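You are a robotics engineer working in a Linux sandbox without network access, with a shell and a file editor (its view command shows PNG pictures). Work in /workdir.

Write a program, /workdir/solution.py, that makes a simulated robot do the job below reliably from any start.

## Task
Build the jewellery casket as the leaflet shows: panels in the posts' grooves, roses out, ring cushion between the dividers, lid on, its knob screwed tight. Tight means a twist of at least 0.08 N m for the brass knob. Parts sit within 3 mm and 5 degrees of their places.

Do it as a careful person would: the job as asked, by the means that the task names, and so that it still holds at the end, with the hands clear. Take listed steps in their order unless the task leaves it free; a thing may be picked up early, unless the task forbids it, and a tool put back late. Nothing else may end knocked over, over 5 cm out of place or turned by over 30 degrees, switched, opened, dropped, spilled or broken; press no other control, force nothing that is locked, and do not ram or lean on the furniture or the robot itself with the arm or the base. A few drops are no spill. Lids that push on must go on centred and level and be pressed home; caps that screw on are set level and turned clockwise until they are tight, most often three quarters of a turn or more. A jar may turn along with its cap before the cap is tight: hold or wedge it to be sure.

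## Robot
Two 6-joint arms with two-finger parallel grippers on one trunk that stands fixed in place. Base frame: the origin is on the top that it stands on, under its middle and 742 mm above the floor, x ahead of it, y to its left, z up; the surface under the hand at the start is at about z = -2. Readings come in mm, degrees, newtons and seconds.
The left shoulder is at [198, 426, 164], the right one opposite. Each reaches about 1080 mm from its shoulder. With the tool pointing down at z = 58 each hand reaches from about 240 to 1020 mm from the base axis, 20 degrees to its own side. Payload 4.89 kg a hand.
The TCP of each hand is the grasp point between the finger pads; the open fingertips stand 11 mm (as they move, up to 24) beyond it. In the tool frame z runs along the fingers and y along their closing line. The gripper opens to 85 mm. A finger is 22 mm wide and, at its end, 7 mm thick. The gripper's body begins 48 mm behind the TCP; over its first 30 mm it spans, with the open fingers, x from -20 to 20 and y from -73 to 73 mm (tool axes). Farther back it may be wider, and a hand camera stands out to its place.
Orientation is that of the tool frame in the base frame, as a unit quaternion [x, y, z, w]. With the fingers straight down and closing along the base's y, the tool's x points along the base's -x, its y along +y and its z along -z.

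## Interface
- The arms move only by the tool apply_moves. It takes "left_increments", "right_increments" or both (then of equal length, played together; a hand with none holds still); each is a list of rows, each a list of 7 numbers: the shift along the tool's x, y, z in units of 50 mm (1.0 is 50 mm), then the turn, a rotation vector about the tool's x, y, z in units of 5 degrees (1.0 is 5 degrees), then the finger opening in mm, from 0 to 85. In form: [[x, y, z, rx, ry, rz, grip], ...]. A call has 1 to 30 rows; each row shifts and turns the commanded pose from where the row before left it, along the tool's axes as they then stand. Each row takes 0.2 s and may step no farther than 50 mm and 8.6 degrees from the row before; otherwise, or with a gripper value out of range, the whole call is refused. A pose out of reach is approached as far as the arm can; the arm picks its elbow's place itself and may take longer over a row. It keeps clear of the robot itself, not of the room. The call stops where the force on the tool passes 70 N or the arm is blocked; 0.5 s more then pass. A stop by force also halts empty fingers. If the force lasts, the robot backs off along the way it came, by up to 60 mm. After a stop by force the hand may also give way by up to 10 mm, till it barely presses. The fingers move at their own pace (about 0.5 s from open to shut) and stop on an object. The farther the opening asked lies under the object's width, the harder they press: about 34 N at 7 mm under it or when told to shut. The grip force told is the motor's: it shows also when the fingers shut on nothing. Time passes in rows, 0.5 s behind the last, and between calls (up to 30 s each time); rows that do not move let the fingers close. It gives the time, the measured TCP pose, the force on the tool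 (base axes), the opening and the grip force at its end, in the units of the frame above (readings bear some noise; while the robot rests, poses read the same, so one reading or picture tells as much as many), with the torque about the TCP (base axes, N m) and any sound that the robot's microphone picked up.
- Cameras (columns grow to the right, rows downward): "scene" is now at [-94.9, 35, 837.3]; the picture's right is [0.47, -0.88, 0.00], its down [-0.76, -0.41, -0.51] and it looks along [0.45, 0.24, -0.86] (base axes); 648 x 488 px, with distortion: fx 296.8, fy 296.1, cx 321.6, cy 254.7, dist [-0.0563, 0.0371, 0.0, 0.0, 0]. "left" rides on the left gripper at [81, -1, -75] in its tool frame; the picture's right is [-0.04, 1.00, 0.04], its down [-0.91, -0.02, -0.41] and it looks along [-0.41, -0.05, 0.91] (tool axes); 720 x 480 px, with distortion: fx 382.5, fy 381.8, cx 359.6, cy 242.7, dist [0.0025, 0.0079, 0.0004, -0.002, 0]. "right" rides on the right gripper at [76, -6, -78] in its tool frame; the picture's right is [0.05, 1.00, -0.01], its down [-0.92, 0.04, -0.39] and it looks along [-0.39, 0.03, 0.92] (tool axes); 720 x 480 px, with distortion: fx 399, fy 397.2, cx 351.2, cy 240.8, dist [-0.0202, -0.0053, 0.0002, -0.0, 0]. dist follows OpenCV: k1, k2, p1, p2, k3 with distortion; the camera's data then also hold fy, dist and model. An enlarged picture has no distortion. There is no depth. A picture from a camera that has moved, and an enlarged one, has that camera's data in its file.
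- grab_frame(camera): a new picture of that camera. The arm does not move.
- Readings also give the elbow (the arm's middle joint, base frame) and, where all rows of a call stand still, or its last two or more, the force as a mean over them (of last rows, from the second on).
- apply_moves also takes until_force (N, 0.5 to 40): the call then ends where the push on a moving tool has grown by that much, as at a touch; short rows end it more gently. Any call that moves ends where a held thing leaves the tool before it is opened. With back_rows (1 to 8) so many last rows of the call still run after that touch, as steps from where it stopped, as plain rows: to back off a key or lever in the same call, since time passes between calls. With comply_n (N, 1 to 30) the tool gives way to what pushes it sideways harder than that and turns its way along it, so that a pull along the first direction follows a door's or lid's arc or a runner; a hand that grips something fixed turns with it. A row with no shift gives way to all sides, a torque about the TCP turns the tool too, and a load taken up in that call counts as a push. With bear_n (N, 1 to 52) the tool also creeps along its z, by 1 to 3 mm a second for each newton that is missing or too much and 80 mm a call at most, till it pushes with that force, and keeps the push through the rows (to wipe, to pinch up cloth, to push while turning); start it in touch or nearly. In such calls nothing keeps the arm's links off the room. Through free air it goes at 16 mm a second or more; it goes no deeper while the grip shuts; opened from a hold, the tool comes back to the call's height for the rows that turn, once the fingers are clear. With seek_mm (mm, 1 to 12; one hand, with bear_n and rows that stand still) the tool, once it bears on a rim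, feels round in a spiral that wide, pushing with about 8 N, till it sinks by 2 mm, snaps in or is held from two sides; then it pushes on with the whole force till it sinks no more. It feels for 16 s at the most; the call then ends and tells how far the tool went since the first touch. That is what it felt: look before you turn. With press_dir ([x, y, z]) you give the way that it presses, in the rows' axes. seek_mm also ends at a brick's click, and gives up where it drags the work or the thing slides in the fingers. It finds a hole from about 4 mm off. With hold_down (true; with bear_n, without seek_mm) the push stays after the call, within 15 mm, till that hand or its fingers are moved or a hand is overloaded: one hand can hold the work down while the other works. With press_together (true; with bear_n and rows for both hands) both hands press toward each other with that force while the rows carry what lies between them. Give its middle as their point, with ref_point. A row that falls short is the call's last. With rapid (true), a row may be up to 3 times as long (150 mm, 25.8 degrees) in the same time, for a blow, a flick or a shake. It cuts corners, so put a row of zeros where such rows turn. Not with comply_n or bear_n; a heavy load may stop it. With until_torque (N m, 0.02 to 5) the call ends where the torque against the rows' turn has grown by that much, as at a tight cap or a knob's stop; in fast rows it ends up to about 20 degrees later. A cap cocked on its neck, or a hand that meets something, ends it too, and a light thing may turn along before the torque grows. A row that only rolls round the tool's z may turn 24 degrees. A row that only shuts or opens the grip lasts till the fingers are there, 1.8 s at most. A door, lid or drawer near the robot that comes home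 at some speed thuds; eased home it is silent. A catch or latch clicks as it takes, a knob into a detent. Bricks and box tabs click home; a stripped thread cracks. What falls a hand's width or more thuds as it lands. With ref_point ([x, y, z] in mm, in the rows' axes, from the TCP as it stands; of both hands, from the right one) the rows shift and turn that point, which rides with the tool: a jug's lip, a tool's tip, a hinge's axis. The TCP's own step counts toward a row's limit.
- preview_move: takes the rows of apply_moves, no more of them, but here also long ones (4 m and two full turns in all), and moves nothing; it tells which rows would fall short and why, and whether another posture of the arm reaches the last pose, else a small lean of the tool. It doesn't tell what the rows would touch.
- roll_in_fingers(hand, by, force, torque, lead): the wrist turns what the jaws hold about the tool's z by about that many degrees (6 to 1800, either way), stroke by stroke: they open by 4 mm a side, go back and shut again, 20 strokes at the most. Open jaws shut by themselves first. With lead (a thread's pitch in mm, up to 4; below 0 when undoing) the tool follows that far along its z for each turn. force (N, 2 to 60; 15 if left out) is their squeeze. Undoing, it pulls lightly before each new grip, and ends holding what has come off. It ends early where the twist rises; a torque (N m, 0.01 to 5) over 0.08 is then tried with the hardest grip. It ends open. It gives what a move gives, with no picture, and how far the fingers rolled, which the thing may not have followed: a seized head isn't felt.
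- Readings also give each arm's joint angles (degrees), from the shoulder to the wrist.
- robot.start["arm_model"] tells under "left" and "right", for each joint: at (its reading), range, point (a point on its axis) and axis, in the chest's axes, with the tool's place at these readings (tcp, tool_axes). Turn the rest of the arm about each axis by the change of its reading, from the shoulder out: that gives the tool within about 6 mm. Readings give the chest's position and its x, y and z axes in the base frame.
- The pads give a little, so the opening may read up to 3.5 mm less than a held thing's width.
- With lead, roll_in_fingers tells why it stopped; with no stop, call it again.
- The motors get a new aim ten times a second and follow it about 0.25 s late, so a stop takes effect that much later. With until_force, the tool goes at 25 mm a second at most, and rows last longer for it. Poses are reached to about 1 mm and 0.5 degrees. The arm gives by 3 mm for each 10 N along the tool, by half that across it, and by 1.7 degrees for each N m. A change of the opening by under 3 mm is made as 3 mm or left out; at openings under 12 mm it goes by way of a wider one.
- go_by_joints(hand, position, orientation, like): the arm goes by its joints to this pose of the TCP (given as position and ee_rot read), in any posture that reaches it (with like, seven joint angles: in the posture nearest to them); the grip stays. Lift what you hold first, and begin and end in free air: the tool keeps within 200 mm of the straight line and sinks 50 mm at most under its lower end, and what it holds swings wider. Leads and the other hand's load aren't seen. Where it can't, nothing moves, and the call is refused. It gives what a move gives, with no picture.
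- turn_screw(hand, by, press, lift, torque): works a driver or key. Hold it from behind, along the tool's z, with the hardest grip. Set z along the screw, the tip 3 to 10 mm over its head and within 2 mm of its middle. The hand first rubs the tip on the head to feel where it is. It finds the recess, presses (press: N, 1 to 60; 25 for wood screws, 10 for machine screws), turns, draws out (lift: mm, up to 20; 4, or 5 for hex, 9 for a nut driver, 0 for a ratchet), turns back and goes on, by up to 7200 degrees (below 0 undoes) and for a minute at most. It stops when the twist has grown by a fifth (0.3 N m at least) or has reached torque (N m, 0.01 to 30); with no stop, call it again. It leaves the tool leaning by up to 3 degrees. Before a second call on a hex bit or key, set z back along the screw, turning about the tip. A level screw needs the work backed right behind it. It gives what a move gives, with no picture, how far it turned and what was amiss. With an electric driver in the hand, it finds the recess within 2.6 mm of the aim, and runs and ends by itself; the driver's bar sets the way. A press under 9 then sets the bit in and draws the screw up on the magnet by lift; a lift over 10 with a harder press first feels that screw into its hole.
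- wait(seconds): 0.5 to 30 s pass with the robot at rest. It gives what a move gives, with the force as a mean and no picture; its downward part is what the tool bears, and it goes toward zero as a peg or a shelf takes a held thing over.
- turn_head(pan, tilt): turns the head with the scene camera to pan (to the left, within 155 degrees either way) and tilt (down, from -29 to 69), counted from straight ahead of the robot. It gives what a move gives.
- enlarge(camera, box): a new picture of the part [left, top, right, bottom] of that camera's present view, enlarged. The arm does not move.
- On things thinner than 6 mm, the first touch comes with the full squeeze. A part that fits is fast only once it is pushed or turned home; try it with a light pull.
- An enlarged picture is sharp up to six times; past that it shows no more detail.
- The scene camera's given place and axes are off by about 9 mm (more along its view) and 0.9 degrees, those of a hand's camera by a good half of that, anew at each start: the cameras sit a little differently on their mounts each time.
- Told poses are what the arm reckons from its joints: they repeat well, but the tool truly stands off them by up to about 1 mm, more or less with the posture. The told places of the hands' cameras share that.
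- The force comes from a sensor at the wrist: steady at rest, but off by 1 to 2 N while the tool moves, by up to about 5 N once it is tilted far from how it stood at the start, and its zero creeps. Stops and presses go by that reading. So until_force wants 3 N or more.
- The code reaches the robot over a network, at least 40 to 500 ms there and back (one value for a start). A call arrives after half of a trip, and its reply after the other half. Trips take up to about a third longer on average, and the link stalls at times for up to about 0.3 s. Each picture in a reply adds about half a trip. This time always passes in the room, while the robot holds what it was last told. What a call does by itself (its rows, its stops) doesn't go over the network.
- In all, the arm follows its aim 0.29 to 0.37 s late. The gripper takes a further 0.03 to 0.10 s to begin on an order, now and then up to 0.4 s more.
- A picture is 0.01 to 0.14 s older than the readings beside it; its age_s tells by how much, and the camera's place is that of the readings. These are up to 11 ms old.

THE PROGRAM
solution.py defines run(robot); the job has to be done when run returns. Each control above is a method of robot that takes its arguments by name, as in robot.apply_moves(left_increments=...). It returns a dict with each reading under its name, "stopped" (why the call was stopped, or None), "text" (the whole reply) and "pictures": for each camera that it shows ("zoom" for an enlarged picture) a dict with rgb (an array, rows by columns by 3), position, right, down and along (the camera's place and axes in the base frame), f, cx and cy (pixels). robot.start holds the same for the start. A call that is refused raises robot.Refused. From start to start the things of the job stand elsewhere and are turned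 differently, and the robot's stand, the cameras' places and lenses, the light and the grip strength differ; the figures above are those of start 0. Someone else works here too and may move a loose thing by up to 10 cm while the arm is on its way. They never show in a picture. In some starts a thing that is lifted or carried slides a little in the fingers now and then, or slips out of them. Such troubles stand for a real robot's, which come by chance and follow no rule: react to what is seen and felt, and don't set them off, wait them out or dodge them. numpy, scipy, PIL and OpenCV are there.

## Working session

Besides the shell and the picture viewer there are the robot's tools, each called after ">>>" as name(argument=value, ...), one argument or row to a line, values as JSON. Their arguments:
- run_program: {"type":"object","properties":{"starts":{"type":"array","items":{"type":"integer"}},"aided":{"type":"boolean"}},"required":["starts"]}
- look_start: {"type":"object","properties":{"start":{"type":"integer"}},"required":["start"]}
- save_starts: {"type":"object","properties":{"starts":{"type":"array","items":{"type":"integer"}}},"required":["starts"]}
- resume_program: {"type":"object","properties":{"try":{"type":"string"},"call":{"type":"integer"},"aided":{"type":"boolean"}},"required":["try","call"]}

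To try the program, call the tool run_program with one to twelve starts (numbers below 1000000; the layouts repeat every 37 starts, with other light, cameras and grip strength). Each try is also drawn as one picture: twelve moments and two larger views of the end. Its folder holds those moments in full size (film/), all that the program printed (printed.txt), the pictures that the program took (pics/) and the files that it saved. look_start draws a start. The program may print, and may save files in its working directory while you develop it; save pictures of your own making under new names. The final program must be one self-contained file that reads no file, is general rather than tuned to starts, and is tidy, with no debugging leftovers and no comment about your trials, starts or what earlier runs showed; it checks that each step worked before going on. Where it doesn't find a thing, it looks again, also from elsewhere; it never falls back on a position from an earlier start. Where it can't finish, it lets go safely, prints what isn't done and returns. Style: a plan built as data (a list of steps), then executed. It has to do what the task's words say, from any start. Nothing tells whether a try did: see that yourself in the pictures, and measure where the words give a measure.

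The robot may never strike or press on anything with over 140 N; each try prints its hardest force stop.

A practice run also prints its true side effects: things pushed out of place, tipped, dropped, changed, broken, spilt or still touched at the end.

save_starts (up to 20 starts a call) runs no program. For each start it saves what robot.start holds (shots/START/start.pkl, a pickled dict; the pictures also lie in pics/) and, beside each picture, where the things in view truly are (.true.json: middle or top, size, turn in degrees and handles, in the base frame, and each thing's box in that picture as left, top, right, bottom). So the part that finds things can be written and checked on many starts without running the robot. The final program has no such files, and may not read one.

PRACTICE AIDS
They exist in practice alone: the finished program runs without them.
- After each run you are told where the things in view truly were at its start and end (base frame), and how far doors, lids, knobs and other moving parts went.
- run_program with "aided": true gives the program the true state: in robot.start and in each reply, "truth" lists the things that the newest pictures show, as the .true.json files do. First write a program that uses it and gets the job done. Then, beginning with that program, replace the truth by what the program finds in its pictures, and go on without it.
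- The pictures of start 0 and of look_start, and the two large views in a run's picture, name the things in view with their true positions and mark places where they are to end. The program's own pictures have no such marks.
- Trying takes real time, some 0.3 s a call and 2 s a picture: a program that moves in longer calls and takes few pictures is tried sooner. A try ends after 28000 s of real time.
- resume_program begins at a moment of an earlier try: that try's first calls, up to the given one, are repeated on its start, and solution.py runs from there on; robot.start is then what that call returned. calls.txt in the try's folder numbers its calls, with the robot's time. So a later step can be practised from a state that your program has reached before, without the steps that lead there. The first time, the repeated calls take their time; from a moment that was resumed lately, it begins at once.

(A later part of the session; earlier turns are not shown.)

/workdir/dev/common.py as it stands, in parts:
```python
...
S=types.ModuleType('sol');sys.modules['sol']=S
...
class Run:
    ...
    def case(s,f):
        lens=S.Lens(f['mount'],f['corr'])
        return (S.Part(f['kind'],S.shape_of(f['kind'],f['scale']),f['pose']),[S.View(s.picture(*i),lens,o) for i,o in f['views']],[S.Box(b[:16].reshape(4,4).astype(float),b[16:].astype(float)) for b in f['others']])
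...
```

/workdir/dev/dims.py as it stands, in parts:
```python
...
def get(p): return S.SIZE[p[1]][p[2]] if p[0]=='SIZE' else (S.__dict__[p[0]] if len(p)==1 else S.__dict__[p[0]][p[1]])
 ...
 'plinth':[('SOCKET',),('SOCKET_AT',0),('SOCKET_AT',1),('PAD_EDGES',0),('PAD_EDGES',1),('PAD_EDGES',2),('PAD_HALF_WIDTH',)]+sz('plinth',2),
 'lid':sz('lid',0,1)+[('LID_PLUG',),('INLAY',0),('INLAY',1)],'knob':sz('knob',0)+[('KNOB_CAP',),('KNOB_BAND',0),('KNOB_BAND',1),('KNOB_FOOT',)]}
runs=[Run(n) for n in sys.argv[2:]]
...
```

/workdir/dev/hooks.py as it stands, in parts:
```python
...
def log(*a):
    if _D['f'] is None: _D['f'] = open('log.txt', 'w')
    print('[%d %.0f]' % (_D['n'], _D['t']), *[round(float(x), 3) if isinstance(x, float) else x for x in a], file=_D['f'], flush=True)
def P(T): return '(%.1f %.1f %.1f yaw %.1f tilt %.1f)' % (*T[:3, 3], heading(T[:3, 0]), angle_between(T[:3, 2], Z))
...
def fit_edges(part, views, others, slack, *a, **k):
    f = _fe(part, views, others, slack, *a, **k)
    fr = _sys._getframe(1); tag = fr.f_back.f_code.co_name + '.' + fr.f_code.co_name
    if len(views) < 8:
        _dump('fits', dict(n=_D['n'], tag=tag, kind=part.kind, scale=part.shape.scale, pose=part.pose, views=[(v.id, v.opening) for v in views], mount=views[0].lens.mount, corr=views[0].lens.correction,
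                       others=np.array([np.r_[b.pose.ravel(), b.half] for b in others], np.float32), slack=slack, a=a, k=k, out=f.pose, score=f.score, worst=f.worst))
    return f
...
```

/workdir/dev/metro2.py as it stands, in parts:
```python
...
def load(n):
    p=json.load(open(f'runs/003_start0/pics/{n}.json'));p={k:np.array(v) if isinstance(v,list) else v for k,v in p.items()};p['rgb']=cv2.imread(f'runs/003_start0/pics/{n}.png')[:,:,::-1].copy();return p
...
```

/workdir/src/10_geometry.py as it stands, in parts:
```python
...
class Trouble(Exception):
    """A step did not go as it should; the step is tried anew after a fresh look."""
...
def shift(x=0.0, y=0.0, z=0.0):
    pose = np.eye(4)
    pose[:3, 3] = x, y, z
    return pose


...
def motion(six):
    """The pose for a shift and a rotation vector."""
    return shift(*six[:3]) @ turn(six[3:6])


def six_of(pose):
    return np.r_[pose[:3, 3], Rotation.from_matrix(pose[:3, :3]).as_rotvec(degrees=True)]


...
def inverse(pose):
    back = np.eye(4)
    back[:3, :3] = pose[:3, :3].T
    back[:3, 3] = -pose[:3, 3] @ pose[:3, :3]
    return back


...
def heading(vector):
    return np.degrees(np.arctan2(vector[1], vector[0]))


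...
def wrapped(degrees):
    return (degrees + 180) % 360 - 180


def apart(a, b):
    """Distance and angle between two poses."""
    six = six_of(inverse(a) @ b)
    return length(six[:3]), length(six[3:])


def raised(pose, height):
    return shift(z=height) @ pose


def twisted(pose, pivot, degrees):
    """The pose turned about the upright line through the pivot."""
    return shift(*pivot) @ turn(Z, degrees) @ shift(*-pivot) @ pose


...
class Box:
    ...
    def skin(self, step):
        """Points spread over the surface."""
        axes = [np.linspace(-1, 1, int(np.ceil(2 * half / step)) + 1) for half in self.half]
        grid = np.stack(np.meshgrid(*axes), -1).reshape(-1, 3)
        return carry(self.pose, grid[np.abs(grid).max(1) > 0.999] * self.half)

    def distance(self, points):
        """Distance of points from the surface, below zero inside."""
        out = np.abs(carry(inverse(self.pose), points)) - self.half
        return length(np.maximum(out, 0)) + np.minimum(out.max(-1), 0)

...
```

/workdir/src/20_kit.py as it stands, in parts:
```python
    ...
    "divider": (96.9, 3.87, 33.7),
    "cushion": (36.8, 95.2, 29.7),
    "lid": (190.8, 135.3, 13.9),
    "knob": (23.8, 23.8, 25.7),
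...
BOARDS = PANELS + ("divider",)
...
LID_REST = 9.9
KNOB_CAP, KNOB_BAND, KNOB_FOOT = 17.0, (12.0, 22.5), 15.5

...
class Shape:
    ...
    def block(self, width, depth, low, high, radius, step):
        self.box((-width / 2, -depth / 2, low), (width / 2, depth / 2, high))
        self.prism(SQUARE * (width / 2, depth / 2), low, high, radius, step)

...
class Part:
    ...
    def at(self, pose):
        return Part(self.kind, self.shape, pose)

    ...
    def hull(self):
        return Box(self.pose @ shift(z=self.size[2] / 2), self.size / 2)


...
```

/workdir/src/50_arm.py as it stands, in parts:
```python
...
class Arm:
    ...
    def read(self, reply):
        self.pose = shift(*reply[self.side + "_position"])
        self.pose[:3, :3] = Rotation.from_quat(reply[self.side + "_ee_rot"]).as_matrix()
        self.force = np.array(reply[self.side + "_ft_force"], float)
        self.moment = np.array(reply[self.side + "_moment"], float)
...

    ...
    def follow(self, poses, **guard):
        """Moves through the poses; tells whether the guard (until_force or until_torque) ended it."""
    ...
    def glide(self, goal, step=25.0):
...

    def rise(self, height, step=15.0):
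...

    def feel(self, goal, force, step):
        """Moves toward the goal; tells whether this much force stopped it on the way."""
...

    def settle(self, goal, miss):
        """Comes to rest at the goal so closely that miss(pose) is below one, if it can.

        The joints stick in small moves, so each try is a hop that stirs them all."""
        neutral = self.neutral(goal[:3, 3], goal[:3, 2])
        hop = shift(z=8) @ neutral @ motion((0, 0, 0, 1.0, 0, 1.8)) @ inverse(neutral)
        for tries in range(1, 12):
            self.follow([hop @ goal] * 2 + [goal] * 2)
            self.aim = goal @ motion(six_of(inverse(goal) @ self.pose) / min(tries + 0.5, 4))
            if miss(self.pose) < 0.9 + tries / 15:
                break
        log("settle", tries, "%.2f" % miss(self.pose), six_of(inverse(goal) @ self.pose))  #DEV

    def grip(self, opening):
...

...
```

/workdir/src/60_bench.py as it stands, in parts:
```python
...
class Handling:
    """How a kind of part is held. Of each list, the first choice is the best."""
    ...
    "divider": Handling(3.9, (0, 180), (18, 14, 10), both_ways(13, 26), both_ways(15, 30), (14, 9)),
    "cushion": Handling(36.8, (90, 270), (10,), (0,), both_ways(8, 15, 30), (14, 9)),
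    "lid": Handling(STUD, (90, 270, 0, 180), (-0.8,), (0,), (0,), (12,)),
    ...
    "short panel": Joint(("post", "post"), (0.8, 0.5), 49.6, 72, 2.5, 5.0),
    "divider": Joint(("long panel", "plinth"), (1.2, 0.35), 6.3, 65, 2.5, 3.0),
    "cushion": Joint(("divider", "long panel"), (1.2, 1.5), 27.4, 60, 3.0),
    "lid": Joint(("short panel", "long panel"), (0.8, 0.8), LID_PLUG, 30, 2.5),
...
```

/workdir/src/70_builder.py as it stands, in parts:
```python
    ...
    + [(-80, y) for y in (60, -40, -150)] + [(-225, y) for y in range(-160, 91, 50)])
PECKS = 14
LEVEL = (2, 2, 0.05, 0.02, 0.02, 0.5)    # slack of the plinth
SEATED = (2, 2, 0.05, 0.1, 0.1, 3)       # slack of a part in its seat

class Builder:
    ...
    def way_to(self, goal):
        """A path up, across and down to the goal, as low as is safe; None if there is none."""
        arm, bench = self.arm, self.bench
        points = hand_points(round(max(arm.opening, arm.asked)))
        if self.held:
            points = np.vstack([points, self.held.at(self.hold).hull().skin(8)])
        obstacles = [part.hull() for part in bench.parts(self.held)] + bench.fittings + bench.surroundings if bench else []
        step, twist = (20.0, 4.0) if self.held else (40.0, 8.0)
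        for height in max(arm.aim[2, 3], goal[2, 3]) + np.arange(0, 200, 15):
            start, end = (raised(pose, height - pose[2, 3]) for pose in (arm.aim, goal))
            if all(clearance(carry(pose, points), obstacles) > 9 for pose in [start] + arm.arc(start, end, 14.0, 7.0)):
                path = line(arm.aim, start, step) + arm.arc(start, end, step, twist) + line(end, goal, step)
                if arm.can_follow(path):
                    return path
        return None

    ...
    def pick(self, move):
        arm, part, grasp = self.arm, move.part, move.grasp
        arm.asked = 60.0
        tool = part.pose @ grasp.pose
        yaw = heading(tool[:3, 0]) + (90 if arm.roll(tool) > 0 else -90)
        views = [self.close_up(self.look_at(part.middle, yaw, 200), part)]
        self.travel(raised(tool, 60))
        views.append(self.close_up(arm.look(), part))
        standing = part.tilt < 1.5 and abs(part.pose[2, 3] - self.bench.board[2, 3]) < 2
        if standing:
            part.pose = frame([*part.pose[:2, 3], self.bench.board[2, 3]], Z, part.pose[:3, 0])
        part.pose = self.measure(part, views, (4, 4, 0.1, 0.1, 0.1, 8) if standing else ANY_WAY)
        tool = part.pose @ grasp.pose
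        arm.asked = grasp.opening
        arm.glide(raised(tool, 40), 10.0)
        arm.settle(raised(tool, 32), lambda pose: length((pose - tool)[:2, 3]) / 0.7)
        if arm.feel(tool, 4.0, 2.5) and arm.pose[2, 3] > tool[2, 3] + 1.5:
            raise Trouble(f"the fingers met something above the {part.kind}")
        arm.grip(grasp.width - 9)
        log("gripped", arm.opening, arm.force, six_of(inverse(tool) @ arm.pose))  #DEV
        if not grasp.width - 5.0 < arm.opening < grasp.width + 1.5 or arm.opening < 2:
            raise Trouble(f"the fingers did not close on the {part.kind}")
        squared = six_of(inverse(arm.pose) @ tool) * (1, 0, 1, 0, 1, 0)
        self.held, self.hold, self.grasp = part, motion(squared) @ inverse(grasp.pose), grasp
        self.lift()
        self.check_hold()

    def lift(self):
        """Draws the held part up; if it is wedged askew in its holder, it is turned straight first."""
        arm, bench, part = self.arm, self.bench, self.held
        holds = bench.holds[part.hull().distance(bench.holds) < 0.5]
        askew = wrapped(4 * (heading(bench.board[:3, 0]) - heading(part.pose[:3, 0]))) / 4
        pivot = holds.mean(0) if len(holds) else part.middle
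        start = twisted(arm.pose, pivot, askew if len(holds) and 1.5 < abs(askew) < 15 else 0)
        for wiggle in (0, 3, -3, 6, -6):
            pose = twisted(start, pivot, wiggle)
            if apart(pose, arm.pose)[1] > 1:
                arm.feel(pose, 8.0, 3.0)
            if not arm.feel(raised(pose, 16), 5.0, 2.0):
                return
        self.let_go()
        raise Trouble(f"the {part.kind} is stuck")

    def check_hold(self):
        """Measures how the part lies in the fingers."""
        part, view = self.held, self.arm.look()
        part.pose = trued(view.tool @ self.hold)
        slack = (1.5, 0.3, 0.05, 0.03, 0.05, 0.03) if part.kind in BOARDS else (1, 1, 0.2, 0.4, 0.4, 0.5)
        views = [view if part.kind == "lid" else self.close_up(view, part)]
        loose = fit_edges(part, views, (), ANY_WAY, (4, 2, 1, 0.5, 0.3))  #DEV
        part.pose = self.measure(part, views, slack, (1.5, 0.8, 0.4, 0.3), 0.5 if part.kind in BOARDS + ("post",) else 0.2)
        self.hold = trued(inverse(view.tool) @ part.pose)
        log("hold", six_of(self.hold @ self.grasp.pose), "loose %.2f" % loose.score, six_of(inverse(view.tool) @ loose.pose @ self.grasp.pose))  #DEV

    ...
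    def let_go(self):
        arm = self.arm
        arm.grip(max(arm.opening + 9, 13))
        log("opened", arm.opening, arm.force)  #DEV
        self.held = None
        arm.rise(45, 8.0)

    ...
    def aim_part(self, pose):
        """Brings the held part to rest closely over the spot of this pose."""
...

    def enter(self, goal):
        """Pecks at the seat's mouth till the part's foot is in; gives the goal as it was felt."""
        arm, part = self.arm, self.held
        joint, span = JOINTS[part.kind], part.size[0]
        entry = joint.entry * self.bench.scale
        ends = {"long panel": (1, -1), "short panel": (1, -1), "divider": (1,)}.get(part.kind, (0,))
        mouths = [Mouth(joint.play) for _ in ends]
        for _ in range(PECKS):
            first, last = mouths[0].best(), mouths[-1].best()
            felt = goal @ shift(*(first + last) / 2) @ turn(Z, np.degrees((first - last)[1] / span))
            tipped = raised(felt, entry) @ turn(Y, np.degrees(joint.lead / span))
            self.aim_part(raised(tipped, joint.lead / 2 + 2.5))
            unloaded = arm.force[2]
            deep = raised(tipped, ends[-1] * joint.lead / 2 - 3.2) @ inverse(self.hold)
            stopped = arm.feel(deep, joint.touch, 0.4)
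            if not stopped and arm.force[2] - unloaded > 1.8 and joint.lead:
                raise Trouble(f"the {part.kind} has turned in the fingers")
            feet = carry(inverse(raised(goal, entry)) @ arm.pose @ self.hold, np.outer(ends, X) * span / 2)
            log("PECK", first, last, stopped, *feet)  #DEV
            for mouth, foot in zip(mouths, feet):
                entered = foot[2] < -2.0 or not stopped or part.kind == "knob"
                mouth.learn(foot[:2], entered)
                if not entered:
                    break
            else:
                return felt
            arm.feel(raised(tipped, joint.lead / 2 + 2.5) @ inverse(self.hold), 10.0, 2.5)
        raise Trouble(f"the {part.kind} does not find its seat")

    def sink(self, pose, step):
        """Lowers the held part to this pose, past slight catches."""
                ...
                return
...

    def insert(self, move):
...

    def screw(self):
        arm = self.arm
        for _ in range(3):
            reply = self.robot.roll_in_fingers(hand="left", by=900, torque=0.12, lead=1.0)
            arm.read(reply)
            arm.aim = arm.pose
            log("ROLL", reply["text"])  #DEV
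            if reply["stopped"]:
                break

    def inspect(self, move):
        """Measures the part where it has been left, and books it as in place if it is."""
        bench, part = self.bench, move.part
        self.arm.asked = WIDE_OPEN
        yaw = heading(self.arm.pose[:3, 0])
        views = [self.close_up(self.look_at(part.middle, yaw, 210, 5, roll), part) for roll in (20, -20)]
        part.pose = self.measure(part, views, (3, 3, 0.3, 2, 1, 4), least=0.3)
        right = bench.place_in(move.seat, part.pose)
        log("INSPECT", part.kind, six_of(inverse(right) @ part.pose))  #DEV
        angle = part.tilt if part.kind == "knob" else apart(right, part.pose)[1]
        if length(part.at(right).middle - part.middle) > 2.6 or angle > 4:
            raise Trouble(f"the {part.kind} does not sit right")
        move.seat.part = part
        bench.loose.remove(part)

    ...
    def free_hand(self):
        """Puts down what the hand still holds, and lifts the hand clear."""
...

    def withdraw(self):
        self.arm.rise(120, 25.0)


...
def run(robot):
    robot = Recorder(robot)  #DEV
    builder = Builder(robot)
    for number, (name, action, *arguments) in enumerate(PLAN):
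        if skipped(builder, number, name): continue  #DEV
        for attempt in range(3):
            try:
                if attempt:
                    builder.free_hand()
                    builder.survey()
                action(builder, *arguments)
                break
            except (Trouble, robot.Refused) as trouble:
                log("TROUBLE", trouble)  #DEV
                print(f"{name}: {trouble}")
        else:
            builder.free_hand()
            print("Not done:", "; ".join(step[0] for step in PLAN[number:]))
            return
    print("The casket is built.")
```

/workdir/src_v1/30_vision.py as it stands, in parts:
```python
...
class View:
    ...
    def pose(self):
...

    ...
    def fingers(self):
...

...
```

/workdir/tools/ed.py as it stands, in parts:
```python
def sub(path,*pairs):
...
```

```bash
cd /workdir && cat > dev/t_hold.py <<'E'
from common import *
for name in sys.argv[2:]:
    R=Run(name);print('==',name)
    for f in R.fits:
        if f['tag']!='check_hold.measure' or not any(k in f['kind'] for k in sys.argv[1].split(',')): continue
        part,views,others=R.case(f);out=[]
        for z in (0,4,8):
            p=part.at(part.pose@S.shift(z=-z))
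            ft=S.fit_edges(p,views,(),(1.5,.3,5,.03,.03,.03),(1.5,.8,.4,.3))
            d=S.six_of(S.inverse(part.pose)@ft.pose);out.append('%.2f x%5.1f z%5.1f'%(ft.score,d[0],d[2]))
        print(f['n'],f['kind'][:5],' | '.join(out))
E
python dev/t_hold.py panel,divider 011_start0 011_start3 011_start8 011_start2 011_start5
```

```text
== 011_start0
328 long  0.92 x  0.1 z  0.1 | 0.92 x  0.1 z -0.3 | 0.93 x  0.1 z -0.9
332 long  0.96 x -0.0 z -4.1 | 0.95 x -0.0 z -4.6 | 0.95 x -0.0 z -5.0
379 long  0.97 x  0.4 z -0.5 | 0.97 x  0.4 z -0.8 | 0.96 x  0.4 z -1.2
384 long  0.94 x  0.3 z -3.7 | 0.94 x  0.3 z -4.0 | 0.96 x  0.3 z -4.3
430 short 0.95 x  0.7 z  2.9 | 0.95 x  0.7 z  2.6 | 0.94 x -0.6 z -2.5
434 short 0.70 x  0.0 z  9.1 | 0.87 x -0.5 z -9.6 | 0.88 x -0.7 z-10.1
454 short 0.93 x  0.9 z -9.2 | 0.93 x  0.8 z -9.5 | 0.93 x  0.7 z-10.2
532 short 0.95 x -0.8 z -0.5 | 0.96 x -0.8 z -0.7 | 0.94 x -1.0 z -1.5
536 short 0.89 x -0.7 z -1.7 | 0.89 x -0.9 z -2.1 | 0.89 x -1.0 z -2.3
580 short 0.98 x  0.0 z  0.3 | 0.98 x -0.0 z  0.2 | 0.98 x -0.1 z -0.0
584 short 0.95 x  0.3 z  0.7 | 0.95 x  0.2 z  0.4 | 0.94 x  0.1 z  0.1
628 divid 0.93 x -0.1 z  1.2 | 0.92 x -0.3 z  0.4 | 0.91 x -0.5 z -0.6
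632 divid 0.84 x -1.5 z -7.2 | 0.84 x -1.7 z -7.9 | 0.84 x -1.8 z -8.5
673 divid 0.89 x -0.1 z  1.7 | 0.91 x -0.2 z  1.2 | 0.91 x -0.4 z  0.5
677 divid 0.95 x  0.4 z  1.3 | 0.84 x -1.7 z -8.0 | 0.85 x -1.9 z -8.5
== 011_start3
325 long  0.88 x -0.2 z -1.0 | 0.90 x -0.0 z -2.9 | 0.91 x  0.1 z -3.7
329 long  0.89 x  0.2 z -2.1 | 0.90 x  0.3 z -2.6 | 0.89 x  0.3 z -3.0
372 long  0.92 x -0.3 z -2.5 | 0.92 x -0.3 z -3.0 | 0.92 x -0.3 z -3.6
376 long  0.93 x  0.4 z  2.2 | 0.92 x  0.3 z  1.8 | 0.92 x  0.3 z  1.3
426 short 0.91 x  0.0 z  0.1 | 0.91 x  0.0 z  0.1 | 0.91 x  0.0 z  0.1
431 short 0.92 x  0.3 z -5.8 | 0.92 x  0.2 z -5.9 | 0.92 x  0.2 z -5.9
455 short 0.88 x -1.6 z -5.5 | 0.88 x -1.6 z -5.5 | 0.88 x -1.7 z -5.5
536 short 0.88 x  0.1 z  0.2 | 0.88 x  0.0 z  0.2 | 0.88 x  0.0 z  0.1
540 short 0.92 x  0.2 z -0.1 | 0.92 x  0.2 z -0.1 | 0.92 x  0.2 z -0.1
587 short 0.94 x -0.1 z -0.5 | 0.93 x -0.1 z -0.6 | 0.93 x -0.9 z -3.1
591 short 0.92 x -0.1 z -0.3 | 0.92 x -0.1 z -0.4 | 0.92 x -0.1 z -0.4
634 divid 0.93 x -0.1 z  0.0 | 0.93 x -0.1 z  0.0 | 0.93 x -0.1 z -0.0
638 divid 0.84 x -0.3 z -4.1 | 0.84 x -0.3 z -4.1 | 0.84 x -0.4 z -4.2
656 divid 0.90 x -1.6 z -4.1 | 0.91 x -1.6 z -4.1 | 0.91 x -1.6 z -4.1
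733 divid 0.89 x  0.7 z  0.1 | 0.89 x  0.7 z  0.1 | 0.89 x  0.8 z -0.0
737 divid 0.90 x  0.0 z  0.2 | 0.83 x  0.1 z  0.9 | 0.84 x  1.0 z -1.0
782 divid 0.93 x -0.4 z -0.0 | 0.93 x -0.4 z -0.1 | 0.93 x -1.3 z -3.0
787 divid 0.87 x  0.2 z  0.2 | 0.87 x  0.2 z  0.1 | 0.84 x -2.3 z -5.6
== 011_start8
323 long  0.93 x  0.8 z -0.8 | 0.92 x  0.7 z -1.4 | 0.92 x  0.7 z -1.5
327 long  0.91 x  0.0 z  0.1 | 0.91 x -0.0 z -0.2 | 0.91 x -0.0 z -0.6
375 long  0.94 x  0.7 z -1.2 | 0.94 x  0.7 z -1.5 | 0.93 x  0.7 z -1.8
380 long  0.92 x  0.2 z  1.5 | 0.93 x  0.2 z  1.1 | 0.93 x  0.1 z  0.5
429 short 0.92 x  0.5 z  0.2 | 0.92 x  0.4 z -0.0 | 0.92 x  0.4 z -0.1
434 short 0.93 x -0.4 z -7.6 | 0.93 x -0.5 z -7.8 | 0.93 x -0.6 z -8.3
468 short 0.88 x -0.4 z -1.2 | 0.89 x -0.5 z -1.5 | 0.94 x -2.8 z-10.4
549 short 0.93 x  1.4 z  3.2 | 0.93 x  1.3 z  2.9 | 0.93 x -1.0 z -5.3
553 short 0.91 x -0.8 z -1.9 | 0.91 x -0.9 z -2.3 | 0.91 x -1.0 z -2.9
602 short 0.84 x  1.2 z  2.6 | 0.85 x  1.0 z  2.1 | 0.84 x  0.9 z  1.6
606 short 0.86 x  0.7 z  0.9 | 0.86 x  0.4 z  0.1 | 0.86 x  0.1 z -0.7
652 divid 0.93 x  0.4 z  0.8 | 0.93 x  0.3 z  0.6 | 0.93 x  0.2 z  0.3
657 divid 0.91 x -0.9 z -3.7 | 0.91 x -0.9 z -4.0 | 0.91 x -1.1 z -4.5
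699 divid 0.86 x  0.2 z  0.1 | 0.87 x  0.1 z -0.3 | 0.87 x -0.0 z -0.8
703 divid 0.92 x  0.4 z  0.1 | 0.91 x  0.4 z -0.0 | 0.92 x  0.1 z -0.7
== 011_start2
316 long  0.93 x  0.6 z -0.6 | 0.92 x  0.6 z -0.8 | 0.92 x  0.6 z -1.1
320 long  0.91 x  0.0 z -0.5 | 0.90 x  0.0 z -0.7 | 0.94 x  0.0 z -0.8
363 long  0.93 x  0.1 z -0.0 | 0.93 x  0.1 z -0.2 | 0.92 x  0.1 z -0.5
368 long  0.91 x  0.0 z  4.0 | 0.90 x -0.0 z  3.9 | 0.91 x -0.0 z  3.6
417 short 0.92 x  0.3 z  0.0 | 0.93 x  0.2 z -0.3 | 0.93 x  0.1 z -0.5
421 short 0.94 x -0.5 z -0.6 | 0.93 x -0.6 z -0.7 | 0.93 x -0.6 z -0.9
468 short 0.88 x -0.4 z  1.0 | 0.87 x -0.4 z  0.8 | 0.87 x -0.3 z  0.5
474 short 0.88 x -0.9 z  2.5 | 0.89 x -0.8 z  2.2 | 0.90 x -0.7 z  2.0
517 divid 0.90 x  0.4 z  2.2 | 0.89 x  0.3 z  1.5 | 0.88 x  0.0 z  0.4
521 divid 0.95 x -0.8 z -1.6 | 0.95 x -0.9 z -1.9 | 0.95 x -1.0 z -2.2
563 divid 0.94 x  0.5 z  0.0 | 0.93 x  0.4 z -0.3 | 0.94 x  0.3 z -0.7
567 divid 0.96 x -0.7 z -2.0 | 0.95 x -0.8 z -2.2 | 0.95 x -0.9 z -2.5
== 011_start5
315 long  0.91 x  0.1 z -0.5 | 0.90 x  0.1 z -0.9 | 0.90 x  0.0 z -1.2
319 long  0.93 x -0.1 z -0.8 | 0.93 x -0.1 z -1.3 | 0.94 x -0.0 z -1.9
363 long  0.88 x  0.3 z  1.2 | 0.88 x  0.4 z  0.8 | 0.88 x  0.4 z  0.7
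368 long  0.93 x  0.2 z -1.2 | 0.93 x  0.2 z -1.5 | 0.92 x  0.2 z -1.7
418 short 0.88 x -0.6 z  0.3 | 0.88 x -0.5 z -0.0 | 0.88 x -0.2 z -1.1
422 short 0.92 x  0.9 z -2.0 | 0.92 x  1.2 z -2.6 | 0.91 x  1.4 z -2.9
467 short 0.90 x -0.3 z -0.3 | 0.90 x -0.3 z -0.5 | 0.90 x -0.2 z -0.7
472 short 0.88 x -0.2 z  0.6 | 0.87 x  0.0 z  0.1 | 0.87 x  0.1 z -0.2
521 divid 0.91 x -0.3 z -0.8 | 0.91 x -0.8 z -2.5 | 0.91 x -0.9 z -2.9
525 divid 0.85 x  1.7 z  4.1 | 0.93 x -1.3 z -3.1 | 0.93 x -1.5 z -3.5
572 divid 0.93 x -0.2 z -1.3 | 0.94 x -0.5 z -2.7 | 0.94 x -0.7 z -3.0
576 divid 0.92 x -0.9 z -2.2 | 0.92 x -0.9 z -2.9 | 0.90 x -1.2 z -4.1
```

```bash
cd /workdir && sed -i "s/'knob':sz('knob',0)+/'knob':sz('knob',0,2)+/" dev/dims.py && python dev/dims.py "lid,knob,cushion" 012_start2 011_start0 011_start2 011_start3 011_start5 011_start8; python - <<'E'
import json,glob
for s in (0,2,3,5):
    seen={}
    for f in glob.glob(f'/workdir/shots/{s}/pics/*.true.json'):
        d=json.load(open(f))
        for t in (d if isinstance(d,list) else d.get('things',d)):
            seen[t['name']]=t
    print(s,{k:(v.get('size'),v.get('middle',[0,0,0])[2]) for k,v in seen.items() if any(w in k for w in('knob','lid','cushion','plinth','board'))})
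E
grep -h calibration runs/011_start{0,2,3,5}/log.txt | cut -c1-130
```

```text
  lid /012_start2 k 0.947 3 [190.79 135.03   5.57 169.49  60.01]
  lid /011_start0 k 1.004 3 [190.64 134.95   3.96 169.29  60.05]
  lid /011_start2 k 0.947 3 [190.78 135.1    5.42 169.27  59.93]
  lid /011_start3 k 0.945 3 [190.26 134.51   8.41 168.8   59.83]
  lid /011_start5 k 0.938 3 [190.35 134.91   5.87 169.09  59.83]
  lid /011_start8 k 0.929 3 [190.73 135.     5.51 169.15  59.88]
lid was [190.8, 135.3, 5.9, 169.44, 59.98] -> [190.58 134.94   5.93 169.17  59.92]
  knob /012_start2 k 0.947 2 [23.8  25.57 17.79 11.57 22.27 15.88]
knob was [23.8, 25.7, 17.0, 12.0, 22.5, 15.5] -> [23.8  25.77 17.78 11.8  22.47 15.72]
  cushion /011_start0 k 1.004 2 [36.65 94.94 28.87]
  cushion /011_start2 k 0.947 2 [36.57 94.98 28.98]
  cushion /011_start3 k 0.945 3 [36.36 94.83 28.83]
  cushion /011_start5 k 0.938 3 [36.43 95.07 28.99]
  cushion /011_start8 k 0.929 2 [36.45 95.09 28.3 ]
cushion was [36.8, 95.2, 29.7] -> [36.48 94.99 28.92]
0 {'ring cushion': ([37.0, 95.0, 30.0], 0), 'casket lid': ([191.0, 135.0, 22.0], 0), 'brass knob': ([24.0, 24.0, 26.0], 0), 'casket plinth': ([199.0, 143.0, 24.0], 0)}
2 {'ring cushion': ([35.0, 90.0, 28.0], 0), 'casket lid': ([181.0, 128.0, 21.0], 0), 'brass knob': ([23.0, 23.0, 24.0], 0), 'casket plinth': ([188.0, 135.0, 23.0], 0)}
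3 {'ring cushion': ([35.0, 90.0, 28.0], 0), 'casket lid': ([180.0, 128.0, 21.0], 0), 'brass knob': ([22.0, 22.0, 24.0], 0), 'casket plinth': ([188.0, 135.0, 22.0], 0), 'blue work board': ([638.0, 291.0, 21.0], 0)}
5 {'ring cushion': ([34.0, 89.0, 28.0], 0), 'casket lid': ([179.0, 127.0, 20.0], 0), 'brass knob': ([22.0, 22.0, 24.0], 0), 'casket plinth': ([186.0, 134.0, 22.0], 0), 'blue work board': ([633.0, 289.0, 20.0], 0)}
[40 55] calibration [ 1.8   4.    7.7   0.08 -0.3   0.2 ] (303.3 124.9 16.7 yaw 50.6 tilt 0.5) 1.004 [0.22 0.25 0.21 0.2  0.17 0.1
[40 61] calibration [ 2.35  0.07 14.74 -0.33  0.31  0.01] (299.9 134.6 16.9 yaw -141.0 tilt 0.1) 0.947 [0.13 0.15 0.19 0.21 0.31 0
[40 62] calibration [ 3.95  1.46  7.25 -0.32 -0.23  0.36] (285.4 122.3 15.9 yaw 53.2 tilt 0.3) 0.945 [0.2  0.12 0.12 0.14 0.27 0.2
[40 60] calibration [ 3.5  -2.84 -0.13 -0.4   0.01  0.04] (314.6 141.1 15.1 yaw 100.5 tilt 0.1) 0.938 [0.25 0.1  0.15 0.3  0.14 0.
```

```bash
cd /workdir && cp -r src src_v2 && python - <<'E'
import sys;sys.path.insert(0,'tools')
from ed import *
sub('src/20_kit.py','(36.8, 95.2, 29.7)','(36.6, 95.0, 29.5)','(190.8, 135.3, 13.9)','(190.7, 135.0, 13.9)','17.0, (12.0, 22.5), 15.5','17.8, (11.8, 22.5), 15.8')
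sub('src/60_bench.py','Handling(36.8','Handling(36.6','6.3, 65, 2.5','6.3, 64, 2.5','27.4, 60, 3.0','27.4, 58, 3.0')
block('src/70_builder.py','    def lift(self):','    def check_hold','''    def lift(self):
        """Draws the held part up; if it is wedged askew in its holder, it is eased straight."""
        arm, bench, part = self.arm, self.bench, self.held
        holds = bench.holds[part.hull().distance(bench.holds) < 0.5]
        askew = wrapped(4 * (heading(bench.board[:3, 0]) - heading(part.pose[:3, 0]))) / 4
        pivot, clear = holds.mean(0) if len(holds) else part.middle, arm.pose[2, 3] + 16
        for twist, force in ((0, 5.0), (askew if len(holds) else 0, 6.0), (3, 7.0), (-6, 8.0), (3, 9.0)):
            if 1 < abs(twist) < 15:
                arm.twist(pivot, twist, 0.25)
            if not arm.feel(raised(arm.pose, clear - arm.pose[2, 3]), force, 1.5):
                return
        self.let_go()
        raise Trouble(f"the {part.kind} is stuck")

''')
sub('src/50_arm.py','''    def settle(self''','''    def twist(self, pivot, degrees, torque):
        """Turns about the upright line through the pivot; tells whether this much torque stopped it."""
        self.aim = self.pose
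        steps = np.linspace(0, degrees, int(abs(degrees)) + 2)[1:]
        start = self.pose  #DEV
        stopped = self.follow([twisted(self.pose, pivot, step) for step in steps], until_torque=torque)
        log("twist %.1f of %.1f" % (apart(start, self.pose)[1], degrees), stopped, self.force, self.moment)  #DEV
        return stopped

    def settle(self''')
sub('src/70_builder.py','''            points = np.vstack([points, self.held.at(self.hold).hull().skin(8)])
''','''            skin = self.held.at(self.hold).hull().skin(8)
            points = np.vstack([points, skin, skin + SLIDE * Z])
''','''PECKS = 14
''','''PECKS = 14
SLIDE = 8.0    # how far a part may have slid out of the fingers unseen
''','''        self.check_hold()
        if joint.above > entry + 30:
            self.aim_part(raised(move.goal, joint.above - 12))
            self.sink(raised(move.goal, entry + 8), 1.5)
''','''        if part.kind not in BOARDS:
            self.check_hold(3.0)
        if joint.above > entry + 30:
            self.aim_part(raised(move.goal, joint.above))
            self.sink(raised(move.goal, entry + 15), 1.5)
        if part.kind in BOARDS:
            self.gauge(raised(move.goal, entry) @ shift(y=5))
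            self.check_hold()
''','''    def check_hold(self):''','''    def check_hold(self, drop=0.1):''',
'''(1.5, 0.3, 0.05, 0.03, 0.05, 0.03) if part.kind in BOARDS else (1, 1, 0.2, 0.4, 0.4, 0.5)''',
'''(1.5, 0.3, 0.05, 0.03, 0.05, 0.03) if part.kind in BOARDS else (1, 1, drop, 0.4, 0.4, 0.5)''',
'''        loose = fit_edges(part''','''        if drop > 1:
            fits = [fit_edges(part.at(raised(part.pose, -z)), views, (), slack) for z in (0, 3, 6, 9)]
            log("drops", [(round(fit.score, 2), round((fit.pose - part.pose)[2, 3], 1)) for fit in fits])  #DEV
            part.pose = max(fits, key=lambda fit: fit.score).pose
        loose = fit_edges(part''',
'''    def enter(self, goal):''','''    def gauge(self, pose):
        """Stands the held part on the flat at this pose, to feel how far it has slid in the fingers."""
        arm, tool = self.arm, pose @ inverse(self.hold)
        arm.glide(raised(tool, 15), 5.0)
        if not arm.feel(raised(tool, -4), 3.0, 0.7):
            raise Trouble(f"nothing bears the {self.held.kind}")
        slid = (arm.pose - tool)[2, 3] + 0.5
        log("gauge", slid)  #DEV
        if slid > 1.2:
            self.hold = inverse(tool) @ raised(pose, -slid)
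        arm.rise(12, 6.0)

    def enter(self, goal):''',
'''        arm.grip(max(arm.opening + 9, 13))
''','''        if self.held:
            arm.grip(max(self.grasp.width + 9, arm.opening))
        else:
            arm.grip(max(self.grasp.opening if self.grasp else 0, arm.opening))
''','''        arm.asked = 60.0
''','''        arm.asked, self.grasp = 60.0, grasp
''','self.held, self.hold, self.grasp = part, motion(squared) @ inverse(grasp.pose), grasp','self.held, self.hold = part, motion(squared) @ inverse(grasp.pose)',
'''            builder.free_hand()
            print("Not''','''            builder.give_up()
            print("Not''',
'''    def withdraw(self):''','''    def give_up(self):
        for action in (self.free_hand, self.let_go, self.withdraw):
            try:
                action()
            except (Trouble, self.robot.Refused) as trouble:
                print(f"letting go: {trouble}")

    def withdraw(self):''')
block('src/70_builder.py','    def screw(self):','    def inspect','''    def screw(self):
        arm = self.arm
        for _ in range(5):
            arm.read(self.robot.roll_in_fingers(hand=arm.side, by=900, torque=TIGHT, lead=PITCH))
            arm.aim, arm.asked = arm.pose, arm.opening
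            log("ROLL", P(arm.pose), arm.force, arm.opening)  #DEV
            if arm.stopped:
                break
        arm.grip(self.grasp.width - 9)
        log("regripped", arm.force, arm.moment)  #DEV
        if not arm.twist(arm.pose[:3, 3], -25, TIGHT):
            raise Trouble("the knob does not come tight")

''')
sub('src/70_builder.py','PECKS = 14\n','PECKS = 14\nTIGHT, PITCH = 0.14, 0.8    # the knob\'s torque in N m, and its thread\n')
E
python tools/build.py
```

```text
1770 lines
```

```bash
cd /workdir && grep -n "def gauge\|def twist\|def give_up\|TIGHT" solution.py | head; ls runs | tail -3
```

```text
110:def twisted(pose, pivot, degrees):
935:    def twist(self, pivot, degrees, torque):
1246:TIGHT, PITCH = 0.14, 0.8    # the knob's torque in N m, and its thread
1502:    def gauge(self, pose):
1593:            arm.read(self.robot.roll_in_fingers(hand=arm.side, by=900, torque=TIGHT, lead=PITCH))
1600:        if not arm.twist(arm.pose[:3, 3], -25, TIGHT):
1654:    def give_up(self):
011_start5
011_start8
012_start2
```

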